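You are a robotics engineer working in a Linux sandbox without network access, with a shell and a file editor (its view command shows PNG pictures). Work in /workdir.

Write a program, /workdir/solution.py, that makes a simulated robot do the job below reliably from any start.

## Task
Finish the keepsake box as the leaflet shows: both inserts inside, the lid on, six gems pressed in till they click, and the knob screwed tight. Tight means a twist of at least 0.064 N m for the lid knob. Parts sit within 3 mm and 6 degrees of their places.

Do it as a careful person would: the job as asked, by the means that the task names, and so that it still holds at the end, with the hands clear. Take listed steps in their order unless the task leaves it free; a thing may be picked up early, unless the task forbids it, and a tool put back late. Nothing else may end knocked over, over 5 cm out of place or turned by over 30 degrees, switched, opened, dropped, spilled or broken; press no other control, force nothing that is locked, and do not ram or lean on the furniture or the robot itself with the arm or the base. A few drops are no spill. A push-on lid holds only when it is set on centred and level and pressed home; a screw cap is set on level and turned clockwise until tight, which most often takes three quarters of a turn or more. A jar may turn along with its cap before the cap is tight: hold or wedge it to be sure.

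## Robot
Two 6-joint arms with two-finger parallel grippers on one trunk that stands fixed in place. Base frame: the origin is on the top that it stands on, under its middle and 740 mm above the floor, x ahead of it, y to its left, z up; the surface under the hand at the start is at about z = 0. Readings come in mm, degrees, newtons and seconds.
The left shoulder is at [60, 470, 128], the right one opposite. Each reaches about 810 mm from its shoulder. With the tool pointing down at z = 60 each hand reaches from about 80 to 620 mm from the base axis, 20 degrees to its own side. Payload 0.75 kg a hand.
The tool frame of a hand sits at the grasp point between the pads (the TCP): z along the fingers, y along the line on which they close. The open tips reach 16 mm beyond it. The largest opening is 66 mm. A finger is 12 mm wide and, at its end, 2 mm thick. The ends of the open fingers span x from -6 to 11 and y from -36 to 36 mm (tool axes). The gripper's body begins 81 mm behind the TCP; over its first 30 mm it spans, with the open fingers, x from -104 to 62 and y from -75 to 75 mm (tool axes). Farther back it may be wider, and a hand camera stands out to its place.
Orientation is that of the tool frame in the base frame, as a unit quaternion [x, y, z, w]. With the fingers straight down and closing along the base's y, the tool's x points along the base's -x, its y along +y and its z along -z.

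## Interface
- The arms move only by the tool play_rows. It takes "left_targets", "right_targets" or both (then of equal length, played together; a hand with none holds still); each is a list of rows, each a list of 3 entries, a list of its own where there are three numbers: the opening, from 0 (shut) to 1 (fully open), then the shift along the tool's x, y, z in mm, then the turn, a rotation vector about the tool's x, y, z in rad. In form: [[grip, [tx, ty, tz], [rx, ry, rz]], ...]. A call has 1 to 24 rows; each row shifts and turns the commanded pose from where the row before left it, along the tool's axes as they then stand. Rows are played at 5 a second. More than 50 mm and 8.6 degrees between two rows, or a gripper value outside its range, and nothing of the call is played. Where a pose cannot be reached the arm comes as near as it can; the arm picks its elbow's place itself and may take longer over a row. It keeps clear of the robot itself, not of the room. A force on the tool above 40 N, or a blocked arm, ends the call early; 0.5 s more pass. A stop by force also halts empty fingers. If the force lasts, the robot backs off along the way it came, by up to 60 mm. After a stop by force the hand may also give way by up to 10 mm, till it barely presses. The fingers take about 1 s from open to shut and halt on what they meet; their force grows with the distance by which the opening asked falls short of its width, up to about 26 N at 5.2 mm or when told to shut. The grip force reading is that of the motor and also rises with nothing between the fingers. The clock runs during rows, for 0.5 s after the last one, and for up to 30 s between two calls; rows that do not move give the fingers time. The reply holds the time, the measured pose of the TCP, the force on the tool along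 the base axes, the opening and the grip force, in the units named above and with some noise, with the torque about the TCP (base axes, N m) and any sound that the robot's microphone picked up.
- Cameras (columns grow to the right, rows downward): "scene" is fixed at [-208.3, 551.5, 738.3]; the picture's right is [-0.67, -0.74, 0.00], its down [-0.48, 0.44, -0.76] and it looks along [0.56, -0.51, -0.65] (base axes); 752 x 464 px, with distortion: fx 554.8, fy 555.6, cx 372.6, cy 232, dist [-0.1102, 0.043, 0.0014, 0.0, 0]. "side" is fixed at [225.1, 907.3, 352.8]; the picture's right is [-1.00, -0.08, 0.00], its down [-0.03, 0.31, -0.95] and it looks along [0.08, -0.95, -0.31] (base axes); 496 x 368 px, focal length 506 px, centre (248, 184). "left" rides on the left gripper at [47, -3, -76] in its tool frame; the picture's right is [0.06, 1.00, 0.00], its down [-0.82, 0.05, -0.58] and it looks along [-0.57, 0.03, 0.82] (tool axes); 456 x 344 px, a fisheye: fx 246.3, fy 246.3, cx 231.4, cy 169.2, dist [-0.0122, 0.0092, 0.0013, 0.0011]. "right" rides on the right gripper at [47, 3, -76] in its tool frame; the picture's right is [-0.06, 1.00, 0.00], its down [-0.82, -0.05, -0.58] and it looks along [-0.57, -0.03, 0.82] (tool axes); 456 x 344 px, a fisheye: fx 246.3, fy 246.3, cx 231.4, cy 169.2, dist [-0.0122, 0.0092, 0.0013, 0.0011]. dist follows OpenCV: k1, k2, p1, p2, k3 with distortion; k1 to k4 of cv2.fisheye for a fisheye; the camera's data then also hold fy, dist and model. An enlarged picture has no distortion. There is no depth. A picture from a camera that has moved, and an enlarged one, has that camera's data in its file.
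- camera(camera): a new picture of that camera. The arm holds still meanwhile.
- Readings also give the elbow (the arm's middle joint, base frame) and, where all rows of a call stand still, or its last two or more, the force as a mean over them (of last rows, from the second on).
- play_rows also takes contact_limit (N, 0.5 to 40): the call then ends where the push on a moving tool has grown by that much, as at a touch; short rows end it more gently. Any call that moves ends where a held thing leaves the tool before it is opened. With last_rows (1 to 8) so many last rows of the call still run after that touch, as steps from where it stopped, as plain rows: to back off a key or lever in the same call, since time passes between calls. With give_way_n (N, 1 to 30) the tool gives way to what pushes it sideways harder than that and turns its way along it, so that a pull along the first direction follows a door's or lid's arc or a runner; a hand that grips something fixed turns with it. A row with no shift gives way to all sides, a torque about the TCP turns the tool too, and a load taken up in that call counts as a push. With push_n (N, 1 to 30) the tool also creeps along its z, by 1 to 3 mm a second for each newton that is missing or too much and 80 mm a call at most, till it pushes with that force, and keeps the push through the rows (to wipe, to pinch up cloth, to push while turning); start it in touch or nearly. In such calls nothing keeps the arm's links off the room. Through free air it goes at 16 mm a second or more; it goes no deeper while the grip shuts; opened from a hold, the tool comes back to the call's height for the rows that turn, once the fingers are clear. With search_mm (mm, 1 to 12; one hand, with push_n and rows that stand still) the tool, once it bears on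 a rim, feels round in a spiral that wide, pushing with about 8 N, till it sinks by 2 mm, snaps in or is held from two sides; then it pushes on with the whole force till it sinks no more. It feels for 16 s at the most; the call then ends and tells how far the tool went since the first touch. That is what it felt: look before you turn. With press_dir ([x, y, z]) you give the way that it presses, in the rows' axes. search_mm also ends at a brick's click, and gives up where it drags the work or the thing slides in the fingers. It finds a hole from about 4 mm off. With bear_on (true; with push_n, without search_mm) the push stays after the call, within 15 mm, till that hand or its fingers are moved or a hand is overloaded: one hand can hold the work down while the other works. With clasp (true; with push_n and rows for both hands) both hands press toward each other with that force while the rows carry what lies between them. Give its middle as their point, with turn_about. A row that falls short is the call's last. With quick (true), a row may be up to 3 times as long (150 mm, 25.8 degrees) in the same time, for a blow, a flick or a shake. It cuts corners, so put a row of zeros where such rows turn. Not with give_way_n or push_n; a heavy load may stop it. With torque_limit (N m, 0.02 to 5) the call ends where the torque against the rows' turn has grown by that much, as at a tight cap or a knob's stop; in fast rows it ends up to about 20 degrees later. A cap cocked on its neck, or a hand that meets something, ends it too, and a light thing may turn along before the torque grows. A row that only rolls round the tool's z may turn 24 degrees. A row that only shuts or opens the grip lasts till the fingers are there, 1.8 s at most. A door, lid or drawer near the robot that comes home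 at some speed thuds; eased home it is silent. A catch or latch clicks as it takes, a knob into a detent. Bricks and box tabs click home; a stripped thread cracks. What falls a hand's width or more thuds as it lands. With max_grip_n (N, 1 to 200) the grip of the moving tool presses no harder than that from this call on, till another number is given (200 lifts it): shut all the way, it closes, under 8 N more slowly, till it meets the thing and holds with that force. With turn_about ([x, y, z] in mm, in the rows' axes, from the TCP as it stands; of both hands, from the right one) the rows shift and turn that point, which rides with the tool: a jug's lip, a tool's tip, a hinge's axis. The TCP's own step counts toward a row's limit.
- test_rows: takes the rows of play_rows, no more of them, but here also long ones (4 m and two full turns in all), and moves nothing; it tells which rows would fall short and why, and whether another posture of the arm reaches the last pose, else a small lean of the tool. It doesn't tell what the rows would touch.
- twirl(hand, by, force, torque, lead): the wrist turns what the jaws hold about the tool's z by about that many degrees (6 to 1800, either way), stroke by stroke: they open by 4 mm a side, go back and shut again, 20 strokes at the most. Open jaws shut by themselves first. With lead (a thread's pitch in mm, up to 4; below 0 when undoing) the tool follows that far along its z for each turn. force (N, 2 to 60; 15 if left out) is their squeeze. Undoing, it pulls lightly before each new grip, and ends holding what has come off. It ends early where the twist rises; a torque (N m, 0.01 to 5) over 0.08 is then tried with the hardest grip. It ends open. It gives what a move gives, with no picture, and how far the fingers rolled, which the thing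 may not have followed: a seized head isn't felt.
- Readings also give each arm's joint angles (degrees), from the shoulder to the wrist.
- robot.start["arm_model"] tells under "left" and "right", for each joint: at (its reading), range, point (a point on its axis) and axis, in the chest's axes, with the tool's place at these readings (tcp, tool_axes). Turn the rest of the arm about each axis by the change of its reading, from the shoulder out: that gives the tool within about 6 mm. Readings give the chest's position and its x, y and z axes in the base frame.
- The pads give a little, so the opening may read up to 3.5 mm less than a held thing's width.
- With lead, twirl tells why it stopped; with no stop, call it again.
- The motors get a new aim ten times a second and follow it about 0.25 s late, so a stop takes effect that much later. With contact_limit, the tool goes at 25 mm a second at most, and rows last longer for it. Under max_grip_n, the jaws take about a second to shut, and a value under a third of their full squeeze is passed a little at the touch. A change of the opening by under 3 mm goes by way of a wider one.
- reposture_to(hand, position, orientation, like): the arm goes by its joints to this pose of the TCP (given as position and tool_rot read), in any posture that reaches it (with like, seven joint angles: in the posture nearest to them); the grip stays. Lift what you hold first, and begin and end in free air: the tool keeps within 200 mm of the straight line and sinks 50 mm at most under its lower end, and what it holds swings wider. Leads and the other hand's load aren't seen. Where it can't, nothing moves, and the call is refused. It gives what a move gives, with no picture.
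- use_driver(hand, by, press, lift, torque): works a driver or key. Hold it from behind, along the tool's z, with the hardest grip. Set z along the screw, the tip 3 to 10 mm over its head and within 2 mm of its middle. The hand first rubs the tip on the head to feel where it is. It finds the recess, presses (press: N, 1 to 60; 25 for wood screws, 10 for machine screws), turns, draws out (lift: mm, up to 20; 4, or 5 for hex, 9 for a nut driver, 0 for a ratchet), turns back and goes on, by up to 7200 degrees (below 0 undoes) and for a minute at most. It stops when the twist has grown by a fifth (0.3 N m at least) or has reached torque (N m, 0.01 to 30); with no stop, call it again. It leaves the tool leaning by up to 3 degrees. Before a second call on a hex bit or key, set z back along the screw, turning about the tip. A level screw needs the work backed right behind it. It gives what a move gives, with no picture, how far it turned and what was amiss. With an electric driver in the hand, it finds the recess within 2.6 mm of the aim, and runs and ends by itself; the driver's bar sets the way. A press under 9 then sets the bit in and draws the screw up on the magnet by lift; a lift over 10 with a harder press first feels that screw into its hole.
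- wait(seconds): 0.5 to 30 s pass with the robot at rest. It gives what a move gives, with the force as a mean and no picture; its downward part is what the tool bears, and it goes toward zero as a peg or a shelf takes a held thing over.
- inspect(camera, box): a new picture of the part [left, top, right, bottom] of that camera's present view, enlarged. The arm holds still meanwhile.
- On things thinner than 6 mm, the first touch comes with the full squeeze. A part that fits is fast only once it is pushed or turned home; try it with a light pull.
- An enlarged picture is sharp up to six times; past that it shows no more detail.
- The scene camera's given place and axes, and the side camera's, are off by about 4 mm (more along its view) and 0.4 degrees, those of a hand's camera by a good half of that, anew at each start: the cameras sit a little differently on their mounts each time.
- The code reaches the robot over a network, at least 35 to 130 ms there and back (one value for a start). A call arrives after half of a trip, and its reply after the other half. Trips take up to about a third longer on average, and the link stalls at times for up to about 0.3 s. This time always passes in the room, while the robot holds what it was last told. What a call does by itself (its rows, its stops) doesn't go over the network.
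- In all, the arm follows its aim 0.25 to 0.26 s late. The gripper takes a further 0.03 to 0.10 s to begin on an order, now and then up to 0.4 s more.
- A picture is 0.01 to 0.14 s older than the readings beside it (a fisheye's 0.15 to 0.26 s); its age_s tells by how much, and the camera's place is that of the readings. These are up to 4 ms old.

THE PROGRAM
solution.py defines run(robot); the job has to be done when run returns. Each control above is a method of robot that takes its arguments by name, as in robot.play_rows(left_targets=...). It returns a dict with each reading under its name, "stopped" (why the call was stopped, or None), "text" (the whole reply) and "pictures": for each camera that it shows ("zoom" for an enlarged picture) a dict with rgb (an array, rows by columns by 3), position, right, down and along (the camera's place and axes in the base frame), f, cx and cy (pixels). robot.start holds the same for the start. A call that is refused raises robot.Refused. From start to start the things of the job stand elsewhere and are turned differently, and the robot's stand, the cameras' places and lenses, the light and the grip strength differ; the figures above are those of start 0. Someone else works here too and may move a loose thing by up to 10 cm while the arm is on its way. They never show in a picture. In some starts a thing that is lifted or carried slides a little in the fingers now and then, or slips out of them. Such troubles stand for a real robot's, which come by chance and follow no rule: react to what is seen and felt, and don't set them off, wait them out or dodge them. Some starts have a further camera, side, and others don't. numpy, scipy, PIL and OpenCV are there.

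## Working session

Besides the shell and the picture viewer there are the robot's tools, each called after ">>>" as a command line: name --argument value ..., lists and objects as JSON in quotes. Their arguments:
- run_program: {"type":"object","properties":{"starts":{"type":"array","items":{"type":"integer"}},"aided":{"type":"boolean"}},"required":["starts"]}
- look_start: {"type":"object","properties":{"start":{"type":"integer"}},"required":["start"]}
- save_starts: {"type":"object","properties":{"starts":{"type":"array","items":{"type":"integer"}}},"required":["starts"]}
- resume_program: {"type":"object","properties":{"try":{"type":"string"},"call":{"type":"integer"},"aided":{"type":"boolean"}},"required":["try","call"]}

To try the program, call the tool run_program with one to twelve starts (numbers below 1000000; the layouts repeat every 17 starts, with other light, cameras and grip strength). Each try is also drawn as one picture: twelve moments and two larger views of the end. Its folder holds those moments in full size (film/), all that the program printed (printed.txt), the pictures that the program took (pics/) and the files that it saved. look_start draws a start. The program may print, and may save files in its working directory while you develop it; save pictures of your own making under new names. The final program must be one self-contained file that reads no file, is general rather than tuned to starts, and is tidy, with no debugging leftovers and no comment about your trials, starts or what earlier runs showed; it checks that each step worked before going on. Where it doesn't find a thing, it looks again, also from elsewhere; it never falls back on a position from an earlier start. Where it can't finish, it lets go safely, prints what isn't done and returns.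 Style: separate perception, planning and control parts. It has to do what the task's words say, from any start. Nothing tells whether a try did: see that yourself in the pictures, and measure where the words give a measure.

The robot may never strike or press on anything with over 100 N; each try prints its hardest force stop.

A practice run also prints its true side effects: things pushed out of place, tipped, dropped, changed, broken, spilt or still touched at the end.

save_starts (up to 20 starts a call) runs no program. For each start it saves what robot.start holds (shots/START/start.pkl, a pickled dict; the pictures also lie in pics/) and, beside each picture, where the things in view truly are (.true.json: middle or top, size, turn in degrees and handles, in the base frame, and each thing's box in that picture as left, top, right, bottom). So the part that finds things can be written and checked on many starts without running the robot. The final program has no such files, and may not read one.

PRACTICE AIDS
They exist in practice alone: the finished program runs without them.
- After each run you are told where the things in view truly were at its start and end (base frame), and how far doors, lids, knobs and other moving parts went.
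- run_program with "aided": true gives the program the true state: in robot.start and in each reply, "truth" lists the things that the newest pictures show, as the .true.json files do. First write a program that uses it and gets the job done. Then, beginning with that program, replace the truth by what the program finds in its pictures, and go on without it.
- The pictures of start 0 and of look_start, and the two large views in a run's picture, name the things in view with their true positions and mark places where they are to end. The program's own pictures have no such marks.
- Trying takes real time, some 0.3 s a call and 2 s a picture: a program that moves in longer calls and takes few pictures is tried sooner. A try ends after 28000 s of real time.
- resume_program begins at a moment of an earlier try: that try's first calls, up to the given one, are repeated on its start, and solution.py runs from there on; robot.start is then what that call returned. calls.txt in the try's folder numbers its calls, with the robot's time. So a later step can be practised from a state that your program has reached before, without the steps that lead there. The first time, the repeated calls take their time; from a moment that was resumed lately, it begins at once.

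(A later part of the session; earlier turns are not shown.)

```bash
cd /workdir && cat src/k_plan.py
```

```text
# ======================================================================================
# Planning: what goes where, by which hand and grasp, and from where to look
# ======================================================================================

FULL_OPENING = 66.0
LONGEST_SPAN, EASY_REACH, SHOULDER_ROOM = 599.0, 560.0, 112.0
LEANS = (0, 12, -12, 24, -24)


class Step:
    """A part and its seat on the work. The two meet at the entry height above that; held, it goes in by depth."""

    def __init__(self, label, name, seat, entry, depth):
        self.label, self.kind, self.seat, self.entry, self.depth = label, KINDS[name], seat, entry, depth
        self.gem = name.endswith("gem")


STEPS = [Step("the ring insert", "ring insert", shift(-51, 0, 5), 35.0, 13.0),
         Step("the earring insert", "earring insert", shift(51, 0, 5), 35.0, 14.0),
         Step("the lid", "lid", LID_SEAT, LID_PLUG, LID_PLUG),
         *[Step(f"the {side} {cut} gem", f"{cut} gem", shift(end * at, 0, LID_TOP) @ turn("z", 90), *[BEZEL_HEIGHT] * 2)
           for cut, at in BEZEL_AT.items() for side, end in (("left", -1), ("right", 1))],
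         Step("the knob", "knob", shift(0, 0, LID_TOP), 9.0, 6.0)]


def hand_points():
    """Points on one shut finger, and on the gripper's body with its cameras, in the tool frame."""
    back = np.r_[0:30:4, 30:73:7]
    half, inner, outer = (np.interp(back, (0, 30, 72), row) for row in ((5.2, 15.2, 29), (0, 1.5, 4), (1.6, 11.4, 27)))
    blade = np.vstack([np.c_[half * share, y, -back] for share in np.linspace(-1, 1, 5) for y in (inner, outer)])
    blocks = [((-30, 30), (-75, 75), (-111, -81)), ((30, 64), (-20, 20), (-111, -66)),
              ((-106, -30), (-30, 30), (-150, -92)), ((-50, 50), (-45, 45), (-230, -111))]
    grids = [np.meshgrid(*[np.linspace(a, b, 2 + (b - a) // 22) for a, b in ranges]) for ranges in blocks]
    return apply(TIPS, blade), np.vstack([np.stack(grid, -1).reshape(-1, 3) for grid in grids])


BLADE, BODY = hand_points()


def blades(tool, openings):
    return apply(tool, np.vstack([(BLADE + [0, gap / 2, 0]) * [1, side, 1] for gap in openings for side in (-1, 1)]))


def clearance(points, screens):
    """How far the points stay from the nearest of these solids, roughly, up to 50 mm."""
    least = 50.0
    for solid, place in screens:
        local = apply(inverse(place), points)
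        near = (local > solid.vertices.min(axis=0) - abs(least)) & (local < solid.vertices.max(axis=0) + abs(least))
        if near.all(axis=1).any():
            least = min(least, (local[near.all(axis=1)] @ solid.planes[:, :3].T + solid.planes[:, 3]).max(axis=1).min())
    return least


def hand_room(tool, openings, screens):
    """Clearance of the hand, at each of these openings, from the solids, and of its body from the board."""
    body = apply(tool, BODY)
    return min(clearance(blades(tool, openings), screens), clearance(body, screens) - 5, body[:, 2].min() - BOARD_TOP - 3)


def strain(arm, tool):
    """How awkward a pose is for an arm, or None if it can't work there."""
    model = arm.model
    q, span = model.solve(tool), np.linalg.norm(model.wrist(tool))
    if q is None or span > LONGEST_SPAN or model.room(q) < 8 or abs(q[3]) > 100 or q[4] < 20:
        return None
    if span < 300 and np.linalg.norm(apply(tool, BODY) - model.shoulder, axis=1).min() < SHOULDER_ROOM:
        return None
    if any(np.abs(q - barred).max() < 8 for barred in arm.barred):
        return None
    elbow = max(60 - q[2], 3 * (48 - q[2]), 2 * (q[2] - 140), 0)
    return elbow / 10 + max(25 - model.room(q), 0) / 10 + max(30 - q[4], 0) / 5 + abs(q[5]) / 400


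def fitters(arms, seat):
    """The arms that reach a seat with ease, or else the nearer one."""
    reaches = [np.linalg.norm((seat[:3, 3] - arm.model.shoulder)[:2]) for arm in arms]
    return [arm for arm, reach in zip(arms, reaches) if reach <= max(EASY_REACH, min(reaches))]


class Grasp:
    """A pose of the tool in a part's frame: turned about the part's axis, then leaning about the closing line."""

    def __init__(self, kind, yaw, lean, gap=7.0, higher=0.0, along=0.0):
        self.yaw, self.lean = yaw, lean
        self.width = np.ptp(kind.shape.vertices @ turn("z", yaw)[:3, 1])
        self.opening = min(self.width + 2 * gap, FULL_OPENING)
        deeper = kind.beyond or np.interp(abs(lean), (0, 24, 40, 50), (0, -0.5, -0.5, 2))
        tips = shift(0, 0, TIPS[2, 3]) if kind.name == "knob" else TIPS
        self.hold = (shift(along, 0, kind.pinch + higher) @ turn("z", yaw) @ turn("y", 180 + lean)
                     @ shift(0, 0, deeper) @ inverse(tips))

    def room(self, tool, screens):
        """Clearance of the hand at the pose, and on its way down to it."""
        return min(hand_room(shift(0, 0, rise) @ tool, (self.width, self.opening), screens) for rise in (0, 20))


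class Transfer:
    """One carry: an arm takes a part with a grasp and sets it at a place, which may be its seat."""

    def __init__(self, cost, arm, grasp, place, final):
        self.cost, self.arm, self.grasp, self.place, self.final = cost, arm, grasp, place, final


def takes(arms, part, ways, scene, screens):
    """The grasps, given as (yaw, lean), with which a part can be picked up, as (cost, arm, grasp), cheapest first."""
    found, manners = [], [(7.0, 0.0, 0.0), (4.0, 0.0, 0.0), (4.0, 2.5, 0.0)]
    if not part.kind.small and scene.over_work(part.place):
        manners += [(4.0, 2.5, -34.0), (4.0, 2.5, 34.0)]
    for yaw, lean in ways:
        for gap, higher, along in manners:
            grasp = Grasp(part.kind, yaw, lean, gap, higher, along)
            tool = part.place @ grasp.hold
            slant = np.degrees(np.arccos(np.clip(-tool[2, 2], -1, 1)))
            efforts = [(strain(arm, tool), arm) for arm in arms if slant < 50]
            efforts = [(effort, arm) for effort, arm in efforts if effort is not None]
            if efforts and clearance(blades(tool, (grasp.opening,)), scene.ground()) > 0:
                room = grasp.room(tool, screens)
                cost = slant / 8 + max(10 - room, 0) / 2 + (7 - gap + higher) * 0.6 + abs(along) / 10
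                found += [(cost + effort, arm, grasp) for effort, arm in efforts if room > 1]
                if room > 6:
                    break
    return sorted(found, key=lambda take: take[0])


def plan_fitting(arms, part, step, scene, screens):
    """The best carry straight to the part's seat, or None."""
    kind, plans = part.kind, []
    if tilt_of(part.place) > (8 if kind.small else 25):
        return None
    ways = [(yaw, lean) for yaw in range(0, 360, kind.period) for lean in ((0,) if kind.small else LEANS)]
    if kind.small:
        arms = fitters(arms, scene.work.place @ step.seat)
    for cost, arm, grasp in takes(arms, part, ways, scene, screens)[:8]:
        for spin in kind.turns():
            place = scene.work.place @ step.seat @ spin
            tool = place @ grasp.hold
            effort = strain(arm, tool)
            if effort is not None:
                room = hand_room(tool, (grasp.width, grasp.width + 5), [scene.leaflet.screen] + scene.fitted_screens())
                blind = 0 if kind.small else -(inverse(scene.work.place) @ tool)[0, 0] * step.seat[0, 3] / 40
                if room > 1:
                    plans.append(Transfer(cost + effort + blind + max(8 - room, 0) / 2, arm, grasp, place, True))
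    return min(plans, key=lambda plan: plan.cost, default=None)


def plan_touch(arms, place, hold, screens, roll=None):
    """The handiest arm and tool pose for a hold that is free to turn about a place's z; roll: the wrist's angle."""
    found = []
    for arm in arms:
        for heading in range(0, 360, 10):
            tool = place @ turn("z", heading) @ hold
            effort = strain(arm, tool)
            if effort is not None and hand_room(tool, (0,), screens) > 1:
                q = arm.model.solve(tool)
                off = np.abs(q - arm.q).sum() / 300 if roll is None else abs(q[5] - roll) / 10
                found.append((effort + off + 2 * arm.parked, arm, tool))
    if not found:
        raise Setback("no hand reaches the lid")
    return min(found, key=lambda way: way[0])[1:]


def stance(kind, yaw, lean):
    """How a part so grasped can be set down, as (roll about the closing line, degrees left to its weight), or None."""
    for roll in (0, 90, -90, 180, -180):
        short = min(max(lean + roll, -42), 36) - (lean + roll)
        if abs(short) <= 15 and (roll % 180 == 0 or kind.period != 180 or yaw % 180):
            return roll, short
    return None


def free_spots(arms, part, seat, scene, screens):
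    """Spots on the board with room round them, the handiest for going on to the seat first."""
    kind, spots = part.kind, []
    reach = BOARD_HALF - kind.size[1] / 2 - 18
    for x, y in np.mgrid[-reach[0]:reach[0]:20, -reach[1]:reach[1]:20].reshape(2, -1).T:
        spot = apply(scene.board.place, (x, y, 0))
        room = clearance(spot[None] + 6 * UP, screens) - kind.size[1] / 2
        efforts = [strain(arm, shift(*spot) @ turn("y", 180)) for arm in fitters(arms, seat) if room > 12]
        efforts = [effort for effort in efforts if effort is not None]
        if efforts:
            detour = sum(np.linalg.norm(spot[:2] - end[:2, 3]) for end in (part.place, seat))
            spots.append((min(efforts) + (50 - room) / 8 + detour / 150, spot))
    return sorted(spots, key=lambda spot: spot[0])


def stands(arm, kind, grasp, attitude, spot, screens):
    """The ways to set a held part down on a spot, as (cost, heading, place), the cheapest first."""
    found = []
    for heading in range(0, 360, 30):
        place = kind.laid(turn("z", heading) @ attitude, spot)
        effort = strain(arm, place @ grasp.hold)
        if effort is not None:
            room = min(grasp.room(place @ grasp.hold, screens), clearance(kind.rim(place), screens))
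            if room > 6:
                found.append((effort + (30 - min(room, 30)) / 10, heading, place))
    return sorted(found, key=lambda stand: stand[0])


def plan_stopover(arms, arm, kind, grasp, spots, step, scene, screens):
    """The best carry of a grasped part to one of the spots, from which it can be taken on, or None."""
    roll, short = stance(kind, grasp.yaw, grasp.lean)
    released, rested = (turn("y", angle) @ turn("z", -grasp.yaw) for angle in (roll + short, roll))
    tries = ((spot_cost + effort, spot, heading, place) for spot_cost, spot in spots
             for effort, heading, place in stands(arm, kind, grasp, released, spot, screens)[:4])
    for cost, spot, heading, place in islice(tries, 60):
        left = Thing(kind, kind.laid(turn("z", heading) @ rested, spot))
        ways = [(grasp.yaw + half, side * (abs(roll) - 39)) for half in (0, 180) for side in (-1, 1)]
        if takes(arms, left, ways, scene, screens) if roll else plan_fitting(arms, left, step, scene, screens):
            return Transfer(cost + abs(short) / 5, arm, grasp, place, False)
    return None


def plan_shifting(arms, part, step, scene, screens):
    """The best carry to a spot from which the part can be fitted; a gem is turned toward upright on the way."""
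    kind, plans = part.kind, []
    yaws = range(0, 360, min(kind.period, 90) if kind.small else 180)
    ways = [(yaw, lean) for yaw in yaws for lean in (range(-177, 180, 6) if kind.small else LEANS)]
    found = takes(arms, part, [way for way in ways if stance(kind, *way)], scene, screens)
    found = [(cost + abs(stance(kind, grasp.yaw, grasp.lean)[0]) / 6, arm, grasp) for cost, arm, grasp in found]
    spots = free_spots(arms, part, scene.work.place @ step.seat, scene, screens)
    for cost, arm, grasp in sorted(found, key=lambda take: take[0])[:30]:
        plan = plan_stopover(arms, arm, kind, grasp, spots, step, scene, screens) if len(plans) < 6 else None
        if plan:
            plan.cost += cost
            plans.append(plan)
    return min(plans, key=lambda plan: plan.cost, default=None)


def vantages(arms, thing, screens, lean, away, height, headings=range(0, 360, 15)):
    """Poses of an open hand that look at a thing from so far away and so high, as (cost, arm, tool), best first."""
    found = []
    for arm in arms:
        for heading in headings:
            attitude = turn("z", heading) @ turn("y", 180 + lean)
            eye = thing.middle + apply(turn("z", heading), (-away, 0, height))
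            tool = shift(*(eye - apply(attitude, arm.model.mount[:3, 3]))) @ attitude
            cost = strain(arm, tool)
            room = hand_room(tool, (FULL_OPENING,), screens) if cost is not None else 0
            if room > 8:
                for solid, place in screens:
                    sight = apply(inverse(place), eye), apply(inverse(place), thing.points + 2 * UP)
                    cost += 10 * solid.crossed(*sight).mean() + 2 * solid.crossed(*sight, 3, beyond=True).mean()
                cost += max(25 - room, 0) / 8 + np.abs(arm.model.solve(tool) - arm.q).sum() / 300 + 3 * arm.parked
                found.append((cost, arm, tool))
    return sorted(found, key=lambda vantage: vantage[0])


def top_vantage(arms, thing, screens):
    """The best pose for a look from above; far things are seen at more of a slant."""
    height = 125 + thing.kind.size[0] / 2
    for lean, away in ((0, 0.3), (-15, 0.6), (-30, 1.0)):
        for _, arm, tool in vantages(arms, thing, screens, lean, away * height, height)[:1]:
            return arm, tool
    raise Setback(f"no hand gets a look at the {thing.kind.name}")


def seat_vantages(arms, thing, work, screens):
    """Poses for two looks at a part on the work: from above and at a slant, both across the work."""
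    size = 0.75 if thing.kind.small else 1.0
    across = [yaw_of(work.place) + side + extra for side in (-90, 90) for extra in range(-45, 46, 15)]
    for lean, away, height in ((0, 20, 170), (-25, 150, 140)):
        for _, arm, tool in vantages(arms, thing, screens, lean, away * size, height * size, across)[:1]:
            yield arm, tool


def side_vantage(arms, thing, screens, earlier):
    """The best pose for a low look from a new side, or None: broadside to an oval, and askew to a square."""
    fresh = [heading for heading in range(0, 360, 15) if all(
        apply(turn("z", heading), (1, 0, 0)) @ unit(thing.middle - view.eye) < 0.8 for view in earlier)]
    period, yaw = thing.kind.period, np.degrees(np.arctan2(*thing.place[1::-1, 0]))
    low, high = {180: (53, 90), 90: (17, 36)}.get(period, (0, 90))
    for headings in [heading for heading in fresh if low <= abs(wrapped(heading - yaw, period)) <= high], fresh:
        for cost, arm, tool in vantages(arms, thing, screens, -45, 220, 65, headings)[:1]:
            if cost < 9 or headings is fresh:
                return arm, tool
    return None


def raised(model, tool, height):
    """The pose raised to a height, drawn in toward the shoulder as far as the reach calls for."""
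    tool = shift(0, 0, max(height - tool[2, 3], 0)) @ tool
    wrist = model.wrist(tool)
    excess = np.hypot(*wrist[:2]) - np.sqrt(max((LONGEST_SPAN + 1) ** 2 - wrist[2] ** 2, 1))
    return shift(*(-max(excess, 0) * unit(wrist[:2])), 0) @ tool


def above(arm, tool, rise):
    return raised(arm.model, tool, tool[2, 3] + rise)


def route(arm, goal, screens):
    """The poses on the way to the goal: up, across as low as is safe, and down."""
    model, here = arm.model, arm.model.tool(arm.aim)
    if np.linalg.norm((goal - here)[:2, 3]) < 20 and np.abs(arm.joints(goal) - arm.aim)[3:].max() < 15:
        return [goal]
    carried = apply(inverse(arm.load.hold), arm.load.part.kind.hull.vertices) if arm.load else np.zeros((1, 3))
    routes = [(-np.inf, [goal])]
    for height, ahead in ((115, 0), (145, 0), (180, 0), (220, 0), (160, 70)):
        ends = [raised(model, shift(ahead * (end[0, 3] < 250), 0, 0) @ end, height) for end in (here, goal)]
        angles = [model.solve(end) for end in ends]
        if all(q is not None and model.room(q) > 2 for q in angles):
            tools = [model.tool(q) for q in model.line(*angles)]
            room = min(min(hand_room(tool, (FULL_OPENING,), screens), clearance(apply(tool, carried), screens)) for tool in tools)
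            vias = [via for via, end in zip(ends, (here, goal)) if np.linalg.norm((via - end)[:3, 3]) > 5]
            routes.append((room - height / 50 - ahead / 10, vias + [goal]))
            if room > 15:
                break
    note("route", height, max(r[0] for r in routes)) if height > 115 else None
    return max(routes, key=lambda route: route[0])[1]


def survey_poses(side, round_):
    """Poses from which one hand sees its half of the table; each round looks from somewhere else."""
    mirror = 1 if side == "left" else -1
    back, out, twist = ((0, 0, 0), (25, 50, 30), (40, -30, -30))[round_ % 3]
    return [shift(x - back, mirror * (y + out), z) @ turn("z", mirror * (yaw + twist)) @ turn("y", 180 + lean)
            for x, y, z, yaw, lean in ((340, 130, 220, -90, 0), (450, 250, 250, 0, 0), (320, 240, 290, 0, 0),
                                       (190 + back, 240, 290, 0, 8), (300, 260, 240, 90, 0))]


def park_pose(side):
    return shift(230, 400 if side == "left" else -400, 220) @ turn("y", 180)


def aside(arm, goal, work):
    """A pose near the goal from which the camera sees best past a large load, down on the ends of the box."""
    lens, load, across = arm.lens, arm.load, work.place[:3, 1]
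    across = 48 * across * np.sign(across @ (arm.model.shoulder - goal[:3, 3]))
    ends = apply(work.place, [(x, y, BOX.height) for x in (-113, -105, -97, 97, 105, 113) for y in range(-28, 29, 4)])

    def worth(tool):
        lens.camera = tool @ arm.model.mount
        seen = ends[lens.sees(ends, fingers(tool, arm.width) + [(load.part.kind.hull, tool @ inverse(load.hold))])]
        detour = np.linalg.norm((tool - goal)[:3, 3])
        return sum(lens.scale(point) ** 2 for point in seen) / (detour + 100) * (strain(arm, tool) is not None)

    offsets = [across + along * work.place[:3, 0] for along in sorted(range(-90, 91, 15), key=abs)]
    return max((above(arm, shift(*offset) @ goal, 24) for offset in offsets), key=worth)
```

```bash
cd /workdir && cat src/m_arm.py; cat rec.py
```

```text
# ======================================================================================
# Control: one arm
# ======================================================================================

class Load:
    """A part in a hand. hold: the tool's pose in the part's frame; origin: where the tool picked it up."""

    def __init__(self, part, grasp, hold, origin, width):
        self.part, self.grasp, self.hold, self.origin, self.width = part, grasp, hold, origin, width


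class Arm:
    """Moves one arm by joint angles. The motors' model makes the rows; the calibrated one places the tool."""

    SHAKE = np.array([0.4, 0.6, -0.6, 0.35, 0.35, 0.5])
    FRICTION = np.array([0.25, 0.6, 0.45, 0.2, 0.2, 0.2])
    SHOULDER, ROLL = np.eye(6)[1], np.eye(6)[5]
    SHOULDER_LAG = 0.0016  # degrees for each mm of reach
    ROLL_FRICTION = 0.12  # N m
    YIELD = np.array([0, 0.216, 0.252, 0, 0, 0])  # degrees for each newton on a lever of 1 m

    def __init__(self, robot, side):
        self.robot, self.side = robot, side
        self.motors, self.model = Kinematics(robot.start, side), Kinematics(robot.start, side)
        self.lens = View(robot.start["pictures"][side])
        self.load, self.parked, self.settled, self.clicks = None, False, False, 0
        self.barred, self.twists = [], [self.ROLL_FRICTION] * 7
        self.read(robot.start)
        self.aim, self.opening = self.q.copy(), FULL_OPENING

    def read(self, reply):
        side = self.side
        angles = self.motors.from_readings(reply[side + "_joint angles"])
        tool = pose(Rotation.from_quat(reply[side + "_tool_rot"]).as_matrix(), reply[side + "_position"])
        solved = self.motors.solve(tool, near=angles)
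        self.q = solved if solved is not None and np.abs(solved - angles).max() < 1 else angles
        self.width, self.push = reply[side + "_grip_width"], reply[side + "_wrist_force"][2]
        self.twist = -np.dot(reply[side + "_moment"], tool[:3, 2])
        self.listen(reply)

    def listen(self, reply):
        """Counts the gems that are heard to click home, less those that pop out again."""
        heard = str(reply.get("heard"))
        self.clicks += heard.count("snap") + heard.count("click") - heard.count("pop")
        if reply.get("heard") or reply.get("stopped") or "out of reach" in reply.get("text", ""): note("REPLY", self.side, reply.get("heard"), reply.get("stopped"), [l for l in reply["text"].split("\n") if "reach" in l])

    @property
    def tool(self):
        return self.model.tool(self.q)

    def play(self, path, **options):
        """Goes through a list of joint angles; tells whether it was stopped.

        A goal that proves out of reach is barred from later plans. A load that is lost is a setback.
        """
        poses = [self.motors.tool(q) for q in [self.aim, *path]]
        steps = [inverse(before) @ after for before, after in zip(poses, poses[1:])]
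        rows = [[self.opening / FULL_OPENING, step[:3, 3].tolist(), difference(step, np.eye(4))[3:].tolist()]
                for step in steps]
        self.settled = False
        for first in range(0, len(rows), 24):
            try:
                reply = self.robot.play_rows(**{self.side + "_targets": rows[first:first + 24]}, **options)
            except self.robot.Refused as refusal:
                raise Setback(f"a move was refused ({refusal})") from refusal
            self.read(reply)
            short = "out of reach" in reply["text"]
            self.barred += [path[-1]] * short
            stopped = short or bool(reply["stopped"])
            self.aim = self.q.copy() if stopped else np.array(path[:first + 24][-1])
            self.check_load()
            if stopped:
                return True
        return False

    def check_load(self):
        if self.load:
            part = self.load.part
            part.place = self.tool @ inverse(self.load.hold)
            if self.width < self.load.width - 4:
                self.load = None
                raise Setback(f"the {part.kind.name} slipped out of the fingers")

    def joints(self, tool):
        q = self.model.solve(tool)
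        if q is None or self.model.room(q) < 0:
            raise Setback("a pose is out of reach")
        return q

    def move(self, *tools, pace=30.0):
        """Goes straight through these poses and comes to rest."""
        path = [self.aim]
        for tool in tools:
            path += self.model.line(path[-1], self.joints(tool), pace)
        if self.play(path[1:] + path[-1:] * 2):
            raise Setback("the hand was stopped on its way")

    def rise(self, height, pace=15.0):
        self.move(raised(self.model, self.model.tool(self.aim), self.tool[2, 3] + height), pace=pace)

    def settle(self, q):
        """Comes to these joint angles more closely than friction allows, by a shaking that dies away."""
        path = self.model.line(self.aim, q) if np.abs(q - self.aim).max() > 1.5 else []
        if self.play(path + [q + self.SHAKE * size * (-1) ** n for n, size in enumerate(np.linspace(3, 0, 11))] + [q, q]):
            raise Setback("the hand was stopped on its way")
        self.aim, self.settled = self.q.copy(), True

    def poise(self, tool, height, tolerance):
        """Settles so that turning the shoulder alone takes the tool down, by about this height, to the pose."""
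        q = self.joints(tool)
        goal = q + self.SHOULDER * height / self.model.jacobian(q, tool[:3, 3])[2, 1]
        for attempt in range(7):
            if self.settled and self.miss(tool) < tolerance * (1 + attempt / 7):
                break
            if attempt > 1:
                self.aim += (goal - self.q) * (attempt - 1) / attempt
            self.settle(goal)
        note("poised", attempt, self.miss(tool), d6(self.model.tool(self.landing(tool)), tool)[3:])

    def landing(self, tool):
        """The joint angles at which the shoulder alone brings the TCP to the height of the pose."""
        q = self.q.copy()
        for _ in range(3):
            here = self.model.tool(q)[:3, 3]
            q[1] += (tool[2, 3] - here[2]) / self.model.jacobian(q, here)[2, 1]
        return q

    def miss(self, tool):
        """By how much the hand would miss the pose if it were lowered from here; 3 degrees count as 1 mm."""
        error = difference(self.model.tool(self.landing(tool)), tool)
        return max(np.linalg.norm(error[:3]), np.degrees(np.linalg.norm(error[3:])) / 3)

    def lower(self, tool, free=False):
        """Turns the shoulder till the TCP is as low as the pose; returns the height left.

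        Friction holds the other joints meanwhile. After a settling, the first part of the way takes up the lag.
        It ends early at a gem's click, or where the hand stays behind: on a free way, only if it is also pushed back.
        """
        clicks = self.clicks
        for _ in range(6 if free else 4):
            height, change = (self.tool - tool)[2, 3], (self.landing(tool) - self.q)[1]
            if height < 0.7 or self.clicks != clicks:
                break
            lagging = self.settled
            if lagging:
                change = 0.55 * change + self.SHOULDER_LAG * np.linalg.norm(tool[:2, 3] - self.model.shoulder[:2])
            stopped = self.glide(self.SHOULDER * change, 3 + int(height / 8))
            behind = not lagging and (self.tool - tool)[2, 3] > 0.6 * height
            if stopped or behind and (self.push > 11 if free else height > 3):
                break
        return (self.tool - tool)[2, 3]

    def glide(self, change, rows, **options):
        """Changes the joints' aims evenly, and rests."""
        return self.play([self.aim + change * min(row / rows, 1) for row in range(1, rows + 3)], **options)

    def slide(self, tool):
        """Moves by a few mm to a pose, or against what is in the way; each joint is led by what its friction takes."""
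        goal = self.joints(tool)
        self.glide(goal + self.FRICTION * np.tanh((goal - self.q) / 0.2) - self.aim, 5)
        note("slid", d6(self.tool, tool))
        for _ in range(3):
            if np.linalg.norm((self.tool - tool)[:2, 3]) > 1.5:
                self.glide(0.8 * (goal - self.q), 3)
                note("slid", d6(self.tool, tool))

    def bearing(self, newtons):
        """By how much the joints' aims must lie beyond a thing to press straight down on it with this force."""
        return self.YIELD * newtons * -np.degrees(self.model.jacobian(self.q, self.tool[:3, 3])[2]) / 1000

    def press(self, forces, enough=lambda: False):
        """Presses straight down with each force in turn, till it is enough, and eases off again."""
        start, bearing = self.aim.copy(), self.bearing(1.0)
        for newtons in forces:
            if enough():
                break
            if self.glide(start + bearing * newtons - self.aim, 3):
                return
            note("pressed", newtons, self.tool[:3, 3])
        if not np.array_equal(start, self.aim):
            self.glide(start - self.aim, 3)

    def screw(self, end, newtons, twist):
        """Bears down and rolls the wrist clockwise to an angle, never back.

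        It ends early, and says so, once the twist has three times running been about so much above its usual value.
        """
        bearing, tight = self.bearing(newtons), False
        self.glide(bearing, 3)
        while self.aim[5] < end - 1 and not tight:
            rising = self.twists[-1] - np.median(self.twists) > 0.6 * twist
            if self.glide(self.ROLL * min(8 if rising else 27, end - self.aim[5]), 3):
                raise Setback("the hand was stopped while turning")
            note("roll", self.q[5], self.twist, self.width, False)
            self.twists.append(self.twist)
            excess = self.twists[-3:] - np.median(self.twists)
            tight = excess.min() > 0.6 * twist and excess.mean() > twist
        self.glide(-bearing, 3)
        return tight

    def feel_in(self, newtons):
        """Presses down and feels round in a spiral till the load sinks into place."""
        self.play([self.aim] * 10, push_n=newtons, search_mm=5, press_dir=(-self.tool[2, :3]).tolist())
        self.aim = self.q.copy()

    def grip(self, opening, **options):
        self.load, self.opening = None, float(np.clip(opening, 0, FULL_OPENING))
        self.play([self.aim] * 3, **options)

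    def look(self, points=None):
        """A picture from the hand: all of it, or enlarged to these points and 20 mm round them."""
        if points is None:
            reply = self.robot.camera(camera=self.side)
        else:
            self.lens.camera = self.tool @ self.model.mount
            pixels, pad = self.lens.pixels(points), 20 * self.lens.scale(np.mean(points, axis=0))
            low = np.clip(pixels.min(axis=0) - pad, 0, self.lens.size - 40)
            box = np.r_[low, np.clip(pixels.max(axis=0) + pad, low + 40, self.lens.size)]
            reply = self.robot.inspect(camera=self.side, box=box.astype(int).tolist())
        self.listen(reply)
        return HandView(reply["pictures"][self.side if points is None else "zoom"], self.model, self.q, self.width)


import pickle
NOTES = []
def note(*a):
    NOTES.append((len(CALLS), ' '.join(np.array2string(x, precision=2, suppress_small=True) if isinstance(x, np.ndarray) else (f'{x:.2f}' if isinstance(x, float) else str(x)) for x in a)))
CALLS = []
def d6(a,b):
    d=difference(a,b);d[3:]=np.degrees(d[3:]);return d
class Recorder:
    def __init__(s, robot):
        s._r = robot; s.start = robot.start; s.Refused = robot.Refused
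    def __getattr__(s, name):
        def call(**kw):
            try: r = getattr(s._r, name)(**kw)
            except s._r.Refused as e:
                CALLS.append((name, kw, 'REFUSED ' + str(e))); raise
            c = dict(r); c['pictures'] = {k: {**p, 'rgb': cv2.imencode('.png', p['rgb'])[1]} for k, p in r.get('pictures', {}).items()} if name in ('camera', 'inspect') else {}
            CALLS.append((name, kw, c)); return r
        return call
_run = run
def run(robot):
    try: _run(Recorder(robot))
    finally:
        pickle.dump((robot.start, CALLS), open('log.pkl', 'wb'))
        pickle.dump(STATE, open('state.pkl', 'wb'))
        open('notes.txt', 'w').write(''.join(f'{n} {t}\n' for n, t in NOTES))
STATE, WORKERS = {}, []
_look, _init = Arm.look, Worker.__init__
def init2(s, r): _init(s, r); WORKERS.append(s)
def look2(s, *a, **k):
    import sys
    v = _look(s, *a, **k); sc = WORKERS[-1].scene
    STATE[len(CALLS)] = dict(side=s.side,q=s.q.copy(),width=s.width,offsets=s.model.offsets.copy(),mount=s.model.mount.copy(),by=sys._getframe(1).f_code.co_name,
          work=sc.work and (sc.work.kind.name,sc.work.place.copy()),board=sc.board and sc.board.place.copy(),leaflet=sc.leaflet and sc.leaflet.place.copy(),fitted=[x.label for x in sc.fitted],
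          loose=[(t.kind.name,t.place.copy()) for t in sc.loose],load=s.load and (s.load.part.kind.name,s.load.hold.copy()))
    return v
Arm.look, Worker.__init__ = look2, init2
_seated = Scene.seated
def seated2(s, step, views):
    v = _seated(s, step, views)
    T = [t for t in CALLS[-1][2].get('truth', []) if t['name'].endswith(step.kind.name)]
    if T:
        seat = s.work.place @ step.seat
        t = min(T, key=lambda t: np.linalg.norm(np.array(t['centre'])[:2] - seat[:2, 3]))
        note('SEATED?', step.label, v, t['centre'], t['tilt'], t['yaw'])
    return v
Scene.seated = seated2
```

```bash
cd /workdir && cat src/p_job.py; ls src
```

```text
# ======================================================================================
# Control: looking, carrying and fitting
# ======================================================================================

KNOB_GRIP, KNOB_BEARING, KNOB_TWIST, KNOB_ROLL = 26.0, 12.0, 0.09, 160.0


def refit(thing, views, spread, screens=(), axes=np.eye(3)):
    """Updates a thing's pose from new views; it is a setback if the thing isn't there."""
    fit = (fit_outline if thing.kind.small else fit_long)(views, thing.shape, thing.place, spread, screens, axes)
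    note("fit", thing.kind.name, fit.support, fit.weakest, fit.count, d6(fit.place, thing.place))
    if fit.support < thing.kind.least:
        raise Setback(f"the {thing.kind.name} isn't where it was")
    thing.place = fit.place
    return fit


class Worker:
    """Both arms and what they can do. One works at a time while the other is parked."""

    def __init__(self, robot):
        self.arms = [Arm(robot, "left"), Arm(robot, "right")]
        self.scene, self.surveys = Scene(), 0

    def park(self, arm):
        if not arm.parked:
            arm.move(*route(arm, park_pose(arm.side), self.scene.screens()))
            arm.parked = True

    def go(self, arm, tool, opening=None):
        self.park(self.arms[arm is self.arms[0]])
        arm.parked = False
        if opening is not None:
            arm.opening = opening
        arm.move(*route(arm, tool, self.scene.screens(arm.load and arm.load.part)))

    def survey(self):
        """Looks over the whole table with both hands and finds everything anew."""
        views, self.surveys = [], self.surveys + 1
        for arm in self.arms:
            own = []
            for tool in survey_poses(arm.side, self.surveys - 1):
                if strain(arm, tool) is not None:
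                    self.go(arm, tool, FULL_OPENING)
                    own.append(arm.look())
            if self.scene.work is None:
                calibrate_mount(arm.model, own)
            views += own
        self.scene.take_in(views)

    def examine(self, part):
        """Finds how a loose part lies: from above and, as a small one may be upside down, from the side."""
        screens = self.scene.screens(part) + self.scene.ground()[1:]
        arm, tool = top_vantage(self.arms, part, screens)
        self.go(arm, tool, FULL_OPENING)
        fits = self.scene.guesses(part, arm.look(part.points))
        scores, sides = np.array([fit.support for fit in fits]), []
        note("examine", part.kind.name, arm.side, scores, np.array([tilt_of(fit.place) for fit in fits]))
        if scores.max() < max(part.kind.least, 0.35):
            raise Setback(f"what was taken for the {part.kind.name} is something else")
        scores[0] += 0.03
        while len(fits) > 1 and len(sides) < 3 and np.diff(np.sort(scores))[-1] < (0.15 if sides else 0.3):
            part.place = fits[np.argmax(scores)].place
            vantage = side_vantage(self.arms, part, screens, sides)
            if vantage is None:
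                break
            self.go(*vantage, FULL_OPENING)
            sides.append(vantage[0].look(part.points))
            scores += [side_support(part.kind, fit, sides[-1], screens) for fit in fits]
            note("side", vantage[0].side, scores)
        part.place = fits[np.argmax(scores)].place
        note("lies", part.middle, tilt_of(part.place), yaw_of(part.place))

    def pick(self, part, arm, grasp):
        """Takes a part, checks the fingers' opening, lifts it and sees how it sits in them."""
        doubt, rims = [depth_leeway(part.kind), *[leeway(part.place)] * 2], self.scene.rims()
        self.go(arm, above(arm, part.place @ grasp.hold, 45), grasp.opening)
        views = [arm.look(part.points)]
        refit(part, views, [4, 4, *doubt, 3], rims)
        arm.poise(part.place @ grasp.hold, 20, 2.0)
        views.append(arm.look(part.points))
        refit(part, views, [1.5, 1.5, *doubt, 2], rims)
        arm.poise(part.place @ grasp.hold, 20, 1.1)
        arm.lower(part.place @ grasp.hold, free=True)
        note("lowered", d6(arm.tool, part.place @ grasp.hold))
        origin = arm.tool
        arm.grip(0, max_grip_n=200)
        note("gripped", arm.width, grasp.width)
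        if not -4.5 < arm.width - grasp.width < 3:
            arm.grip(grasp.opening)
            raise Setback(f"the fingers missed the {part.kind.name}")
        arm.load = Load(part, grasp, inverse(part.place) @ origin, origin, arm.width)
        arm.rise(40)
        self.see_hold(arm, arm.look(part.points))

    def see_hold(self, arm, view):
        """Sees how the load sits in the fingers, in which it may have slid or swung."""
        load = arm.load
        refit(load.part, [view], [2, 1, depth_leeway(load.part.kind), 1, 3, 1.5], axes=arm.tool)
        load.hold = inverse(load.part.place) @ arm.tool
        note("hold", d6(inverse(load.hold), inverse(load.grasp.hold)), arm.width)

    def set_down(self, arm, tool):
        """Lowers the load till it stands, with the tool at about this pose, and lets go."""
        self.go(arm, above(arm, tool, 30))
        arm.poise(tool, 18, 3.0)
        arm.lower(shift(0, 0, -3) @ tool)
        note("set down", d6(arm.tool, tool))
        arm.grip(arm.load.grasp.opening)
        arm.rise(45)

    def recover(self):
        """After a setback: a load goes back to where it came from, and the hands rise clear."""
        for arm in self.arms:
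            if not arm.parked:
                arm.rise(max(100 - arm.tool[2, 3], 5))
                if arm.load:
                    self.set_down(arm, arm.load.origin)

    def withdraw(self):
        """Lets go of any load and parks both hands."""
        for _ in range(3):
            try:
                self.recover()
                for arm in self.arms:
                    self.park(arm)
                return
            except Setback as setback:
                print(f"Clearing the hands: {setback}.")

    def install(self, step):
        """Fetches a part, by stopovers if it lies badly or far off, and sets it in its seat."""
        scene = self.scene
        parts = [part for part in scene.loose if part.kind is step.kind]
        if not parts:
            raise Setback(f"no loose {step.kind.name} is in sight")
        seat = scene.work.place @ step.seat
        part = min(parts, key=lambda part: (scene.mishaps(part), np.linalg.norm((part.place - seat)[:2, 3])))
        for _ in range(8):
            scene.awkward.append((part.kind, part.middle))
            self.examine(part)
            situation = self.arms, part, step, scene, scene.screens(part)
            plan = plan_fitting(*situation) or plan_shifting(*situation)
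            if plan is None:
                raise Setback(f"no hand can take the {part.kind.name} where it lies")
            note("PLAN", step.label, plan.arm.side, plan.grasp.yaw, plan.grasp.lean, plan.final, plan.cost, plan.place[:3, 3], tilt_of(plan.place))
            self.pick(part, plan.arm, plan.grasp)
            scene.awkward.pop()
            if plan.final:
                return self.set_in(plan.arm, step, inverse(scene.work.place) @ plan.place)
            self.set_down(plan.arm, plan.place @ plan.arm.load.hold)
        raise Setback(f"the {part.kind.name} won't lie so that it can be fitted")

    def entry(self, arm, step, seat, sunk=0.0):
        """The tool's pose at which its load has gone so far into its seat."""
        return self.scene.work.place @ shift(0, 0, step.entry - sunk) @ seat @ arm.load.hold

    def around(self, seat):
        return apply(self.scene.work.place @ shift(*seat[:3, 3]), [(x, y, 0) for x in (-32, 32) for y in (-20, 20)])

    def see_work(self, arm, seat, views, spread):
        """Adds a view past the load to the others and updates the work's pose from them."""
        part, work = arm.load.part, self.scene.work
        view = arm.look(np.vstack([self.around(seat) if part.kind.small else work.points, part.points]))
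        self.see_hold(arm, view)
        view.screens.append(part.screen)
        return refit(work, views + [view], spread, self.scene.fitted_screens()), view

    def align(self, arm, step, seat):
        """Brings the load over its seat, looks at both, and lowers it till the two just meet."""
        part, work, views = arm.load.part, self.scene.work, []
        self.scene.level_work()
        goal = self.entry(arm, step, seat)
        if part.kind.small:
            self.go(arm, above(arm, goal, 30))
            self.see_work(arm, seat, [], FAR_LOOK)
        else:
            self.go(arm, aside(arm, goal, work))
            fit, view = self.see_work(arm, seat, [], FAR_LOOK)
            if fit.weakest < 0.25:
                raise Setback("the box isn't where it was")
            views.append(view)
            arm.move(above(arm, self.entry(arm, step, seat), 20))
        arm.poise(self.entry(arm, step, seat), 16, 1.5)
        self.see_work(arm, seat, views, NEAR_LOOK)
        arm.poise(self.entry(arm, step, seat), 16, 0.7)
        arm.lower(self.entry(arm, step, seat))
        note("entry", d6(arm.tool, self.entry(arm, step, seat)))

    def sink(self, arm, home):
        """Lowers the load toward a pose. If it stays on a rim, it feels round for the way in."""
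        if arm.lower(shift(0, 0, -2) @ home) - 2 > 3.4:
            note("down", d6(arm.tool, home))
            arm.feel_in(10)
        note("sunk", d6(arm.tool, home))
        if (arm.tool - home)[2, 3] > 4.2:
            raise Setback(f"the {arm.load.part.kind.name} doesn't go in")

    def set_in(self, arm, step, seat):
        """Lowers the load into its seat as far as the fingers allow, and lets go."""
        name = step.kind.name
        if name.endswith("insert"):
            self.set_in_insert(arm, step, seat)
        else:
            self.align(arm, step, seat)
            home = self.entry(arm, step, seat, step.depth)
            if step.gem:
                arm.lower(shift(0, 0, -2) @ home)
                note("down", d6(arm.tool, home))
            elif name == "lid":
                self.sink(arm, home)
                arm.press([10, 20])
            else:
                self.sink(arm, home)
                arm.screw(KNOB_ROLL, KNOB_BEARING, KNOB_TWIST)
        arm.grip(arm.width + 8)
        arm.rise(40)

    def set_in_insert(self, arm, step, seat):
        """An insert goes in over the low divider, well clear of the end wall, and then slides up to that wall."""
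        inward, outward = (shift(mm * np.sign(seat[0, 3]), 0, 0) @ seat for mm in (-4, 3))
        self.align(arm, step, inward)
        self.sink(arm, self.entry(arm, step, inward, 6))
        arm.slide(self.entry(arm, step, outward, 8))
        arm.lower(self.entry(arm, step, outward, step.depth), free=True)
        note("down", d6(arm.tool, self.entry(arm, step, outward, step.depth)))

    def sits(self, step):
        """Sees from above and at a slant whether a part is in its seat."""
        scene, views = self.scene, []
        scene.level_work()
        part = Thing(step.kind, scene.work.place @ step.seat)
        for arm, tool in seat_vantages(self.arms, part, scene.work, scene.screens()):
            self.go(arm, tool, FULL_OPENING)
            views.append(arm.look(self.around(step.seat) if step.kind.small else scene.work.points))
        return scene.seated(step, views)

    def reach_onto(self, step, hold, opening, roll=None):
        """Poises a hand over a part that is in its seat; returns the arm and the tool's pose for the hold."""
        scene, work = self.scene, self.scene.work
        scene.level_work()
        others = [scene.leaflet.screen] + scene.fitted_screens()
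        arm, tool = plan_touch(self.arms, work.place @ step.seat, hold, others, roll)
        hold = inverse(work.place) @ tool
        self.go(arm, above(arm, tool, 35), opening)
        cover = [(step.kind.hull, work.place @ step.seat)] + scene.fitted_screens()
        refit(work, [arm.look(self.around(step.seat))], FAR_LOOK, cover)
        arm.poise(work.place @ hold, 20, 1.1)
        return arm, work.place @ hold

    @property
    def clicks(self):
        return sum(arm.clicks for arm in self.arms)

    def press_gem(self, step):
        """Presses on a gem with the shut fingertips, harder and harder till it clicks."""
        clicks = self.clicks
        arm, touch = self.reach_onto(step, shift(0, 0, step.kind.high[2]) @ turn("y", 180) @ inverse(TIPS), 3)
        arm.lower(shift(0, 0, -3) @ touch)
        arm.press([6, 12, 20, 28], lambda: self.clicks > clicks)
        note("tip press", d6(arm.tool, touch), self.clicks - clicks)
        arm.rise(35)

    def tighten(self, step):
        """Screws the knob down, with a new grip for each stroke, till it withstands the twist."""
        grasp = Grasp(step.kind, 0, 0, higher=2.5)
        for _ in range(6):
            arm, tool = self.reach_onto(step, grasp.hold, grasp.opening, -KNOB_ROLL)
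            arm.lower(tool, free=True)
            note("at knob", d6(arm.tool, tool))
            arm.grip(0, max_grip_n=KNOB_GRIP)
            start = arm.q[5]
            gripped = abs(arm.width - grasp.width) < 4
            note("gripped", arm.width, grasp.width)
            tight = gripped and arm.screw(KNOB_ROLL, KNOB_BEARING, KNOB_TWIST)
            note("stroke", arm.q[5] - start, tight, d6(arm.tool, tool)[:3], arm.width)
            arm.grip(grasp.opening)
            arm.rise(40)
            if tight:
                return
            if not gripped:
                raise Setback("the fingers missed the knob")
        raise Setback("the knob doesn't get tight")


# ======================================================================================
# The job
# ======================================================================================

ATTEMPTS = 7


def carry_out(worker, step, again=False):
    """Does one step, or sees to it again; after a setback it looks round and tries anew. Tells whether it is done."""
    scene, clicks = worker.scene, worker.clicks
    if again:
        scene.fitted.remove(step)
    for attempt in range(ATTEMPTS):
        try:
            if attempt or scene.work is None:
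                worker.recover()
                worker.survey()
            if not ((attempt or again) and worker.sits(step)):
                again = False
                worker.install(step)
                if worker.clicks <= clicks and not worker.sits(step):
                    raise Setback(f"the {step.kind.name} isn't in its seat")
            if step.gem and worker.clicks <= clicks:
                worker.press_gem(step)
                if worker.clicks <= clicks and not again:
                    raise Setback("the gem doesn't click")
            if step.kind.name == "knob":
                worker.tighten(step)
            scene.add(step)
            return True
        except Setback as setback:
            print(f"Fitting {step.label}: {setback}.")
            note("SETBACK", step.label, setback)
    return False


def mend_gems(worker):
    """If a gem was heard to pop out, goes over them all till as many have clicked as were fitted."""
    gems = [step for step in worker.scene.fitted if step.gem]
    for step in gems:
        if worker.clicks < len(gems):
            carry_out(worker, step, again=True)


def run(robot):
    worker = Worker(robot)
    for step in STEPS:
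        if not carry_out(worker, step) and not step.kind.small:
            break
        if step in STEPS[-2:]:
            mend_gems(worker)
    worker.withdraw()
    undone = [step.label for step in STEPS if step not in worker.scene.fitted]
    if worker.clicks < sum(step.gem for step in worker.scene.fitted):
        undone.append("a gem that popped out again")
    print("Not done: " + ", ".join(undone) + "." if undone else "The keepsake box is finished.")
a_geom.py
b_kin.py
d_view.py
e_parts.py
f_calib.py
g_find.py
h_scene.py
k_plan.py
m_arm.py
p_job.py
```

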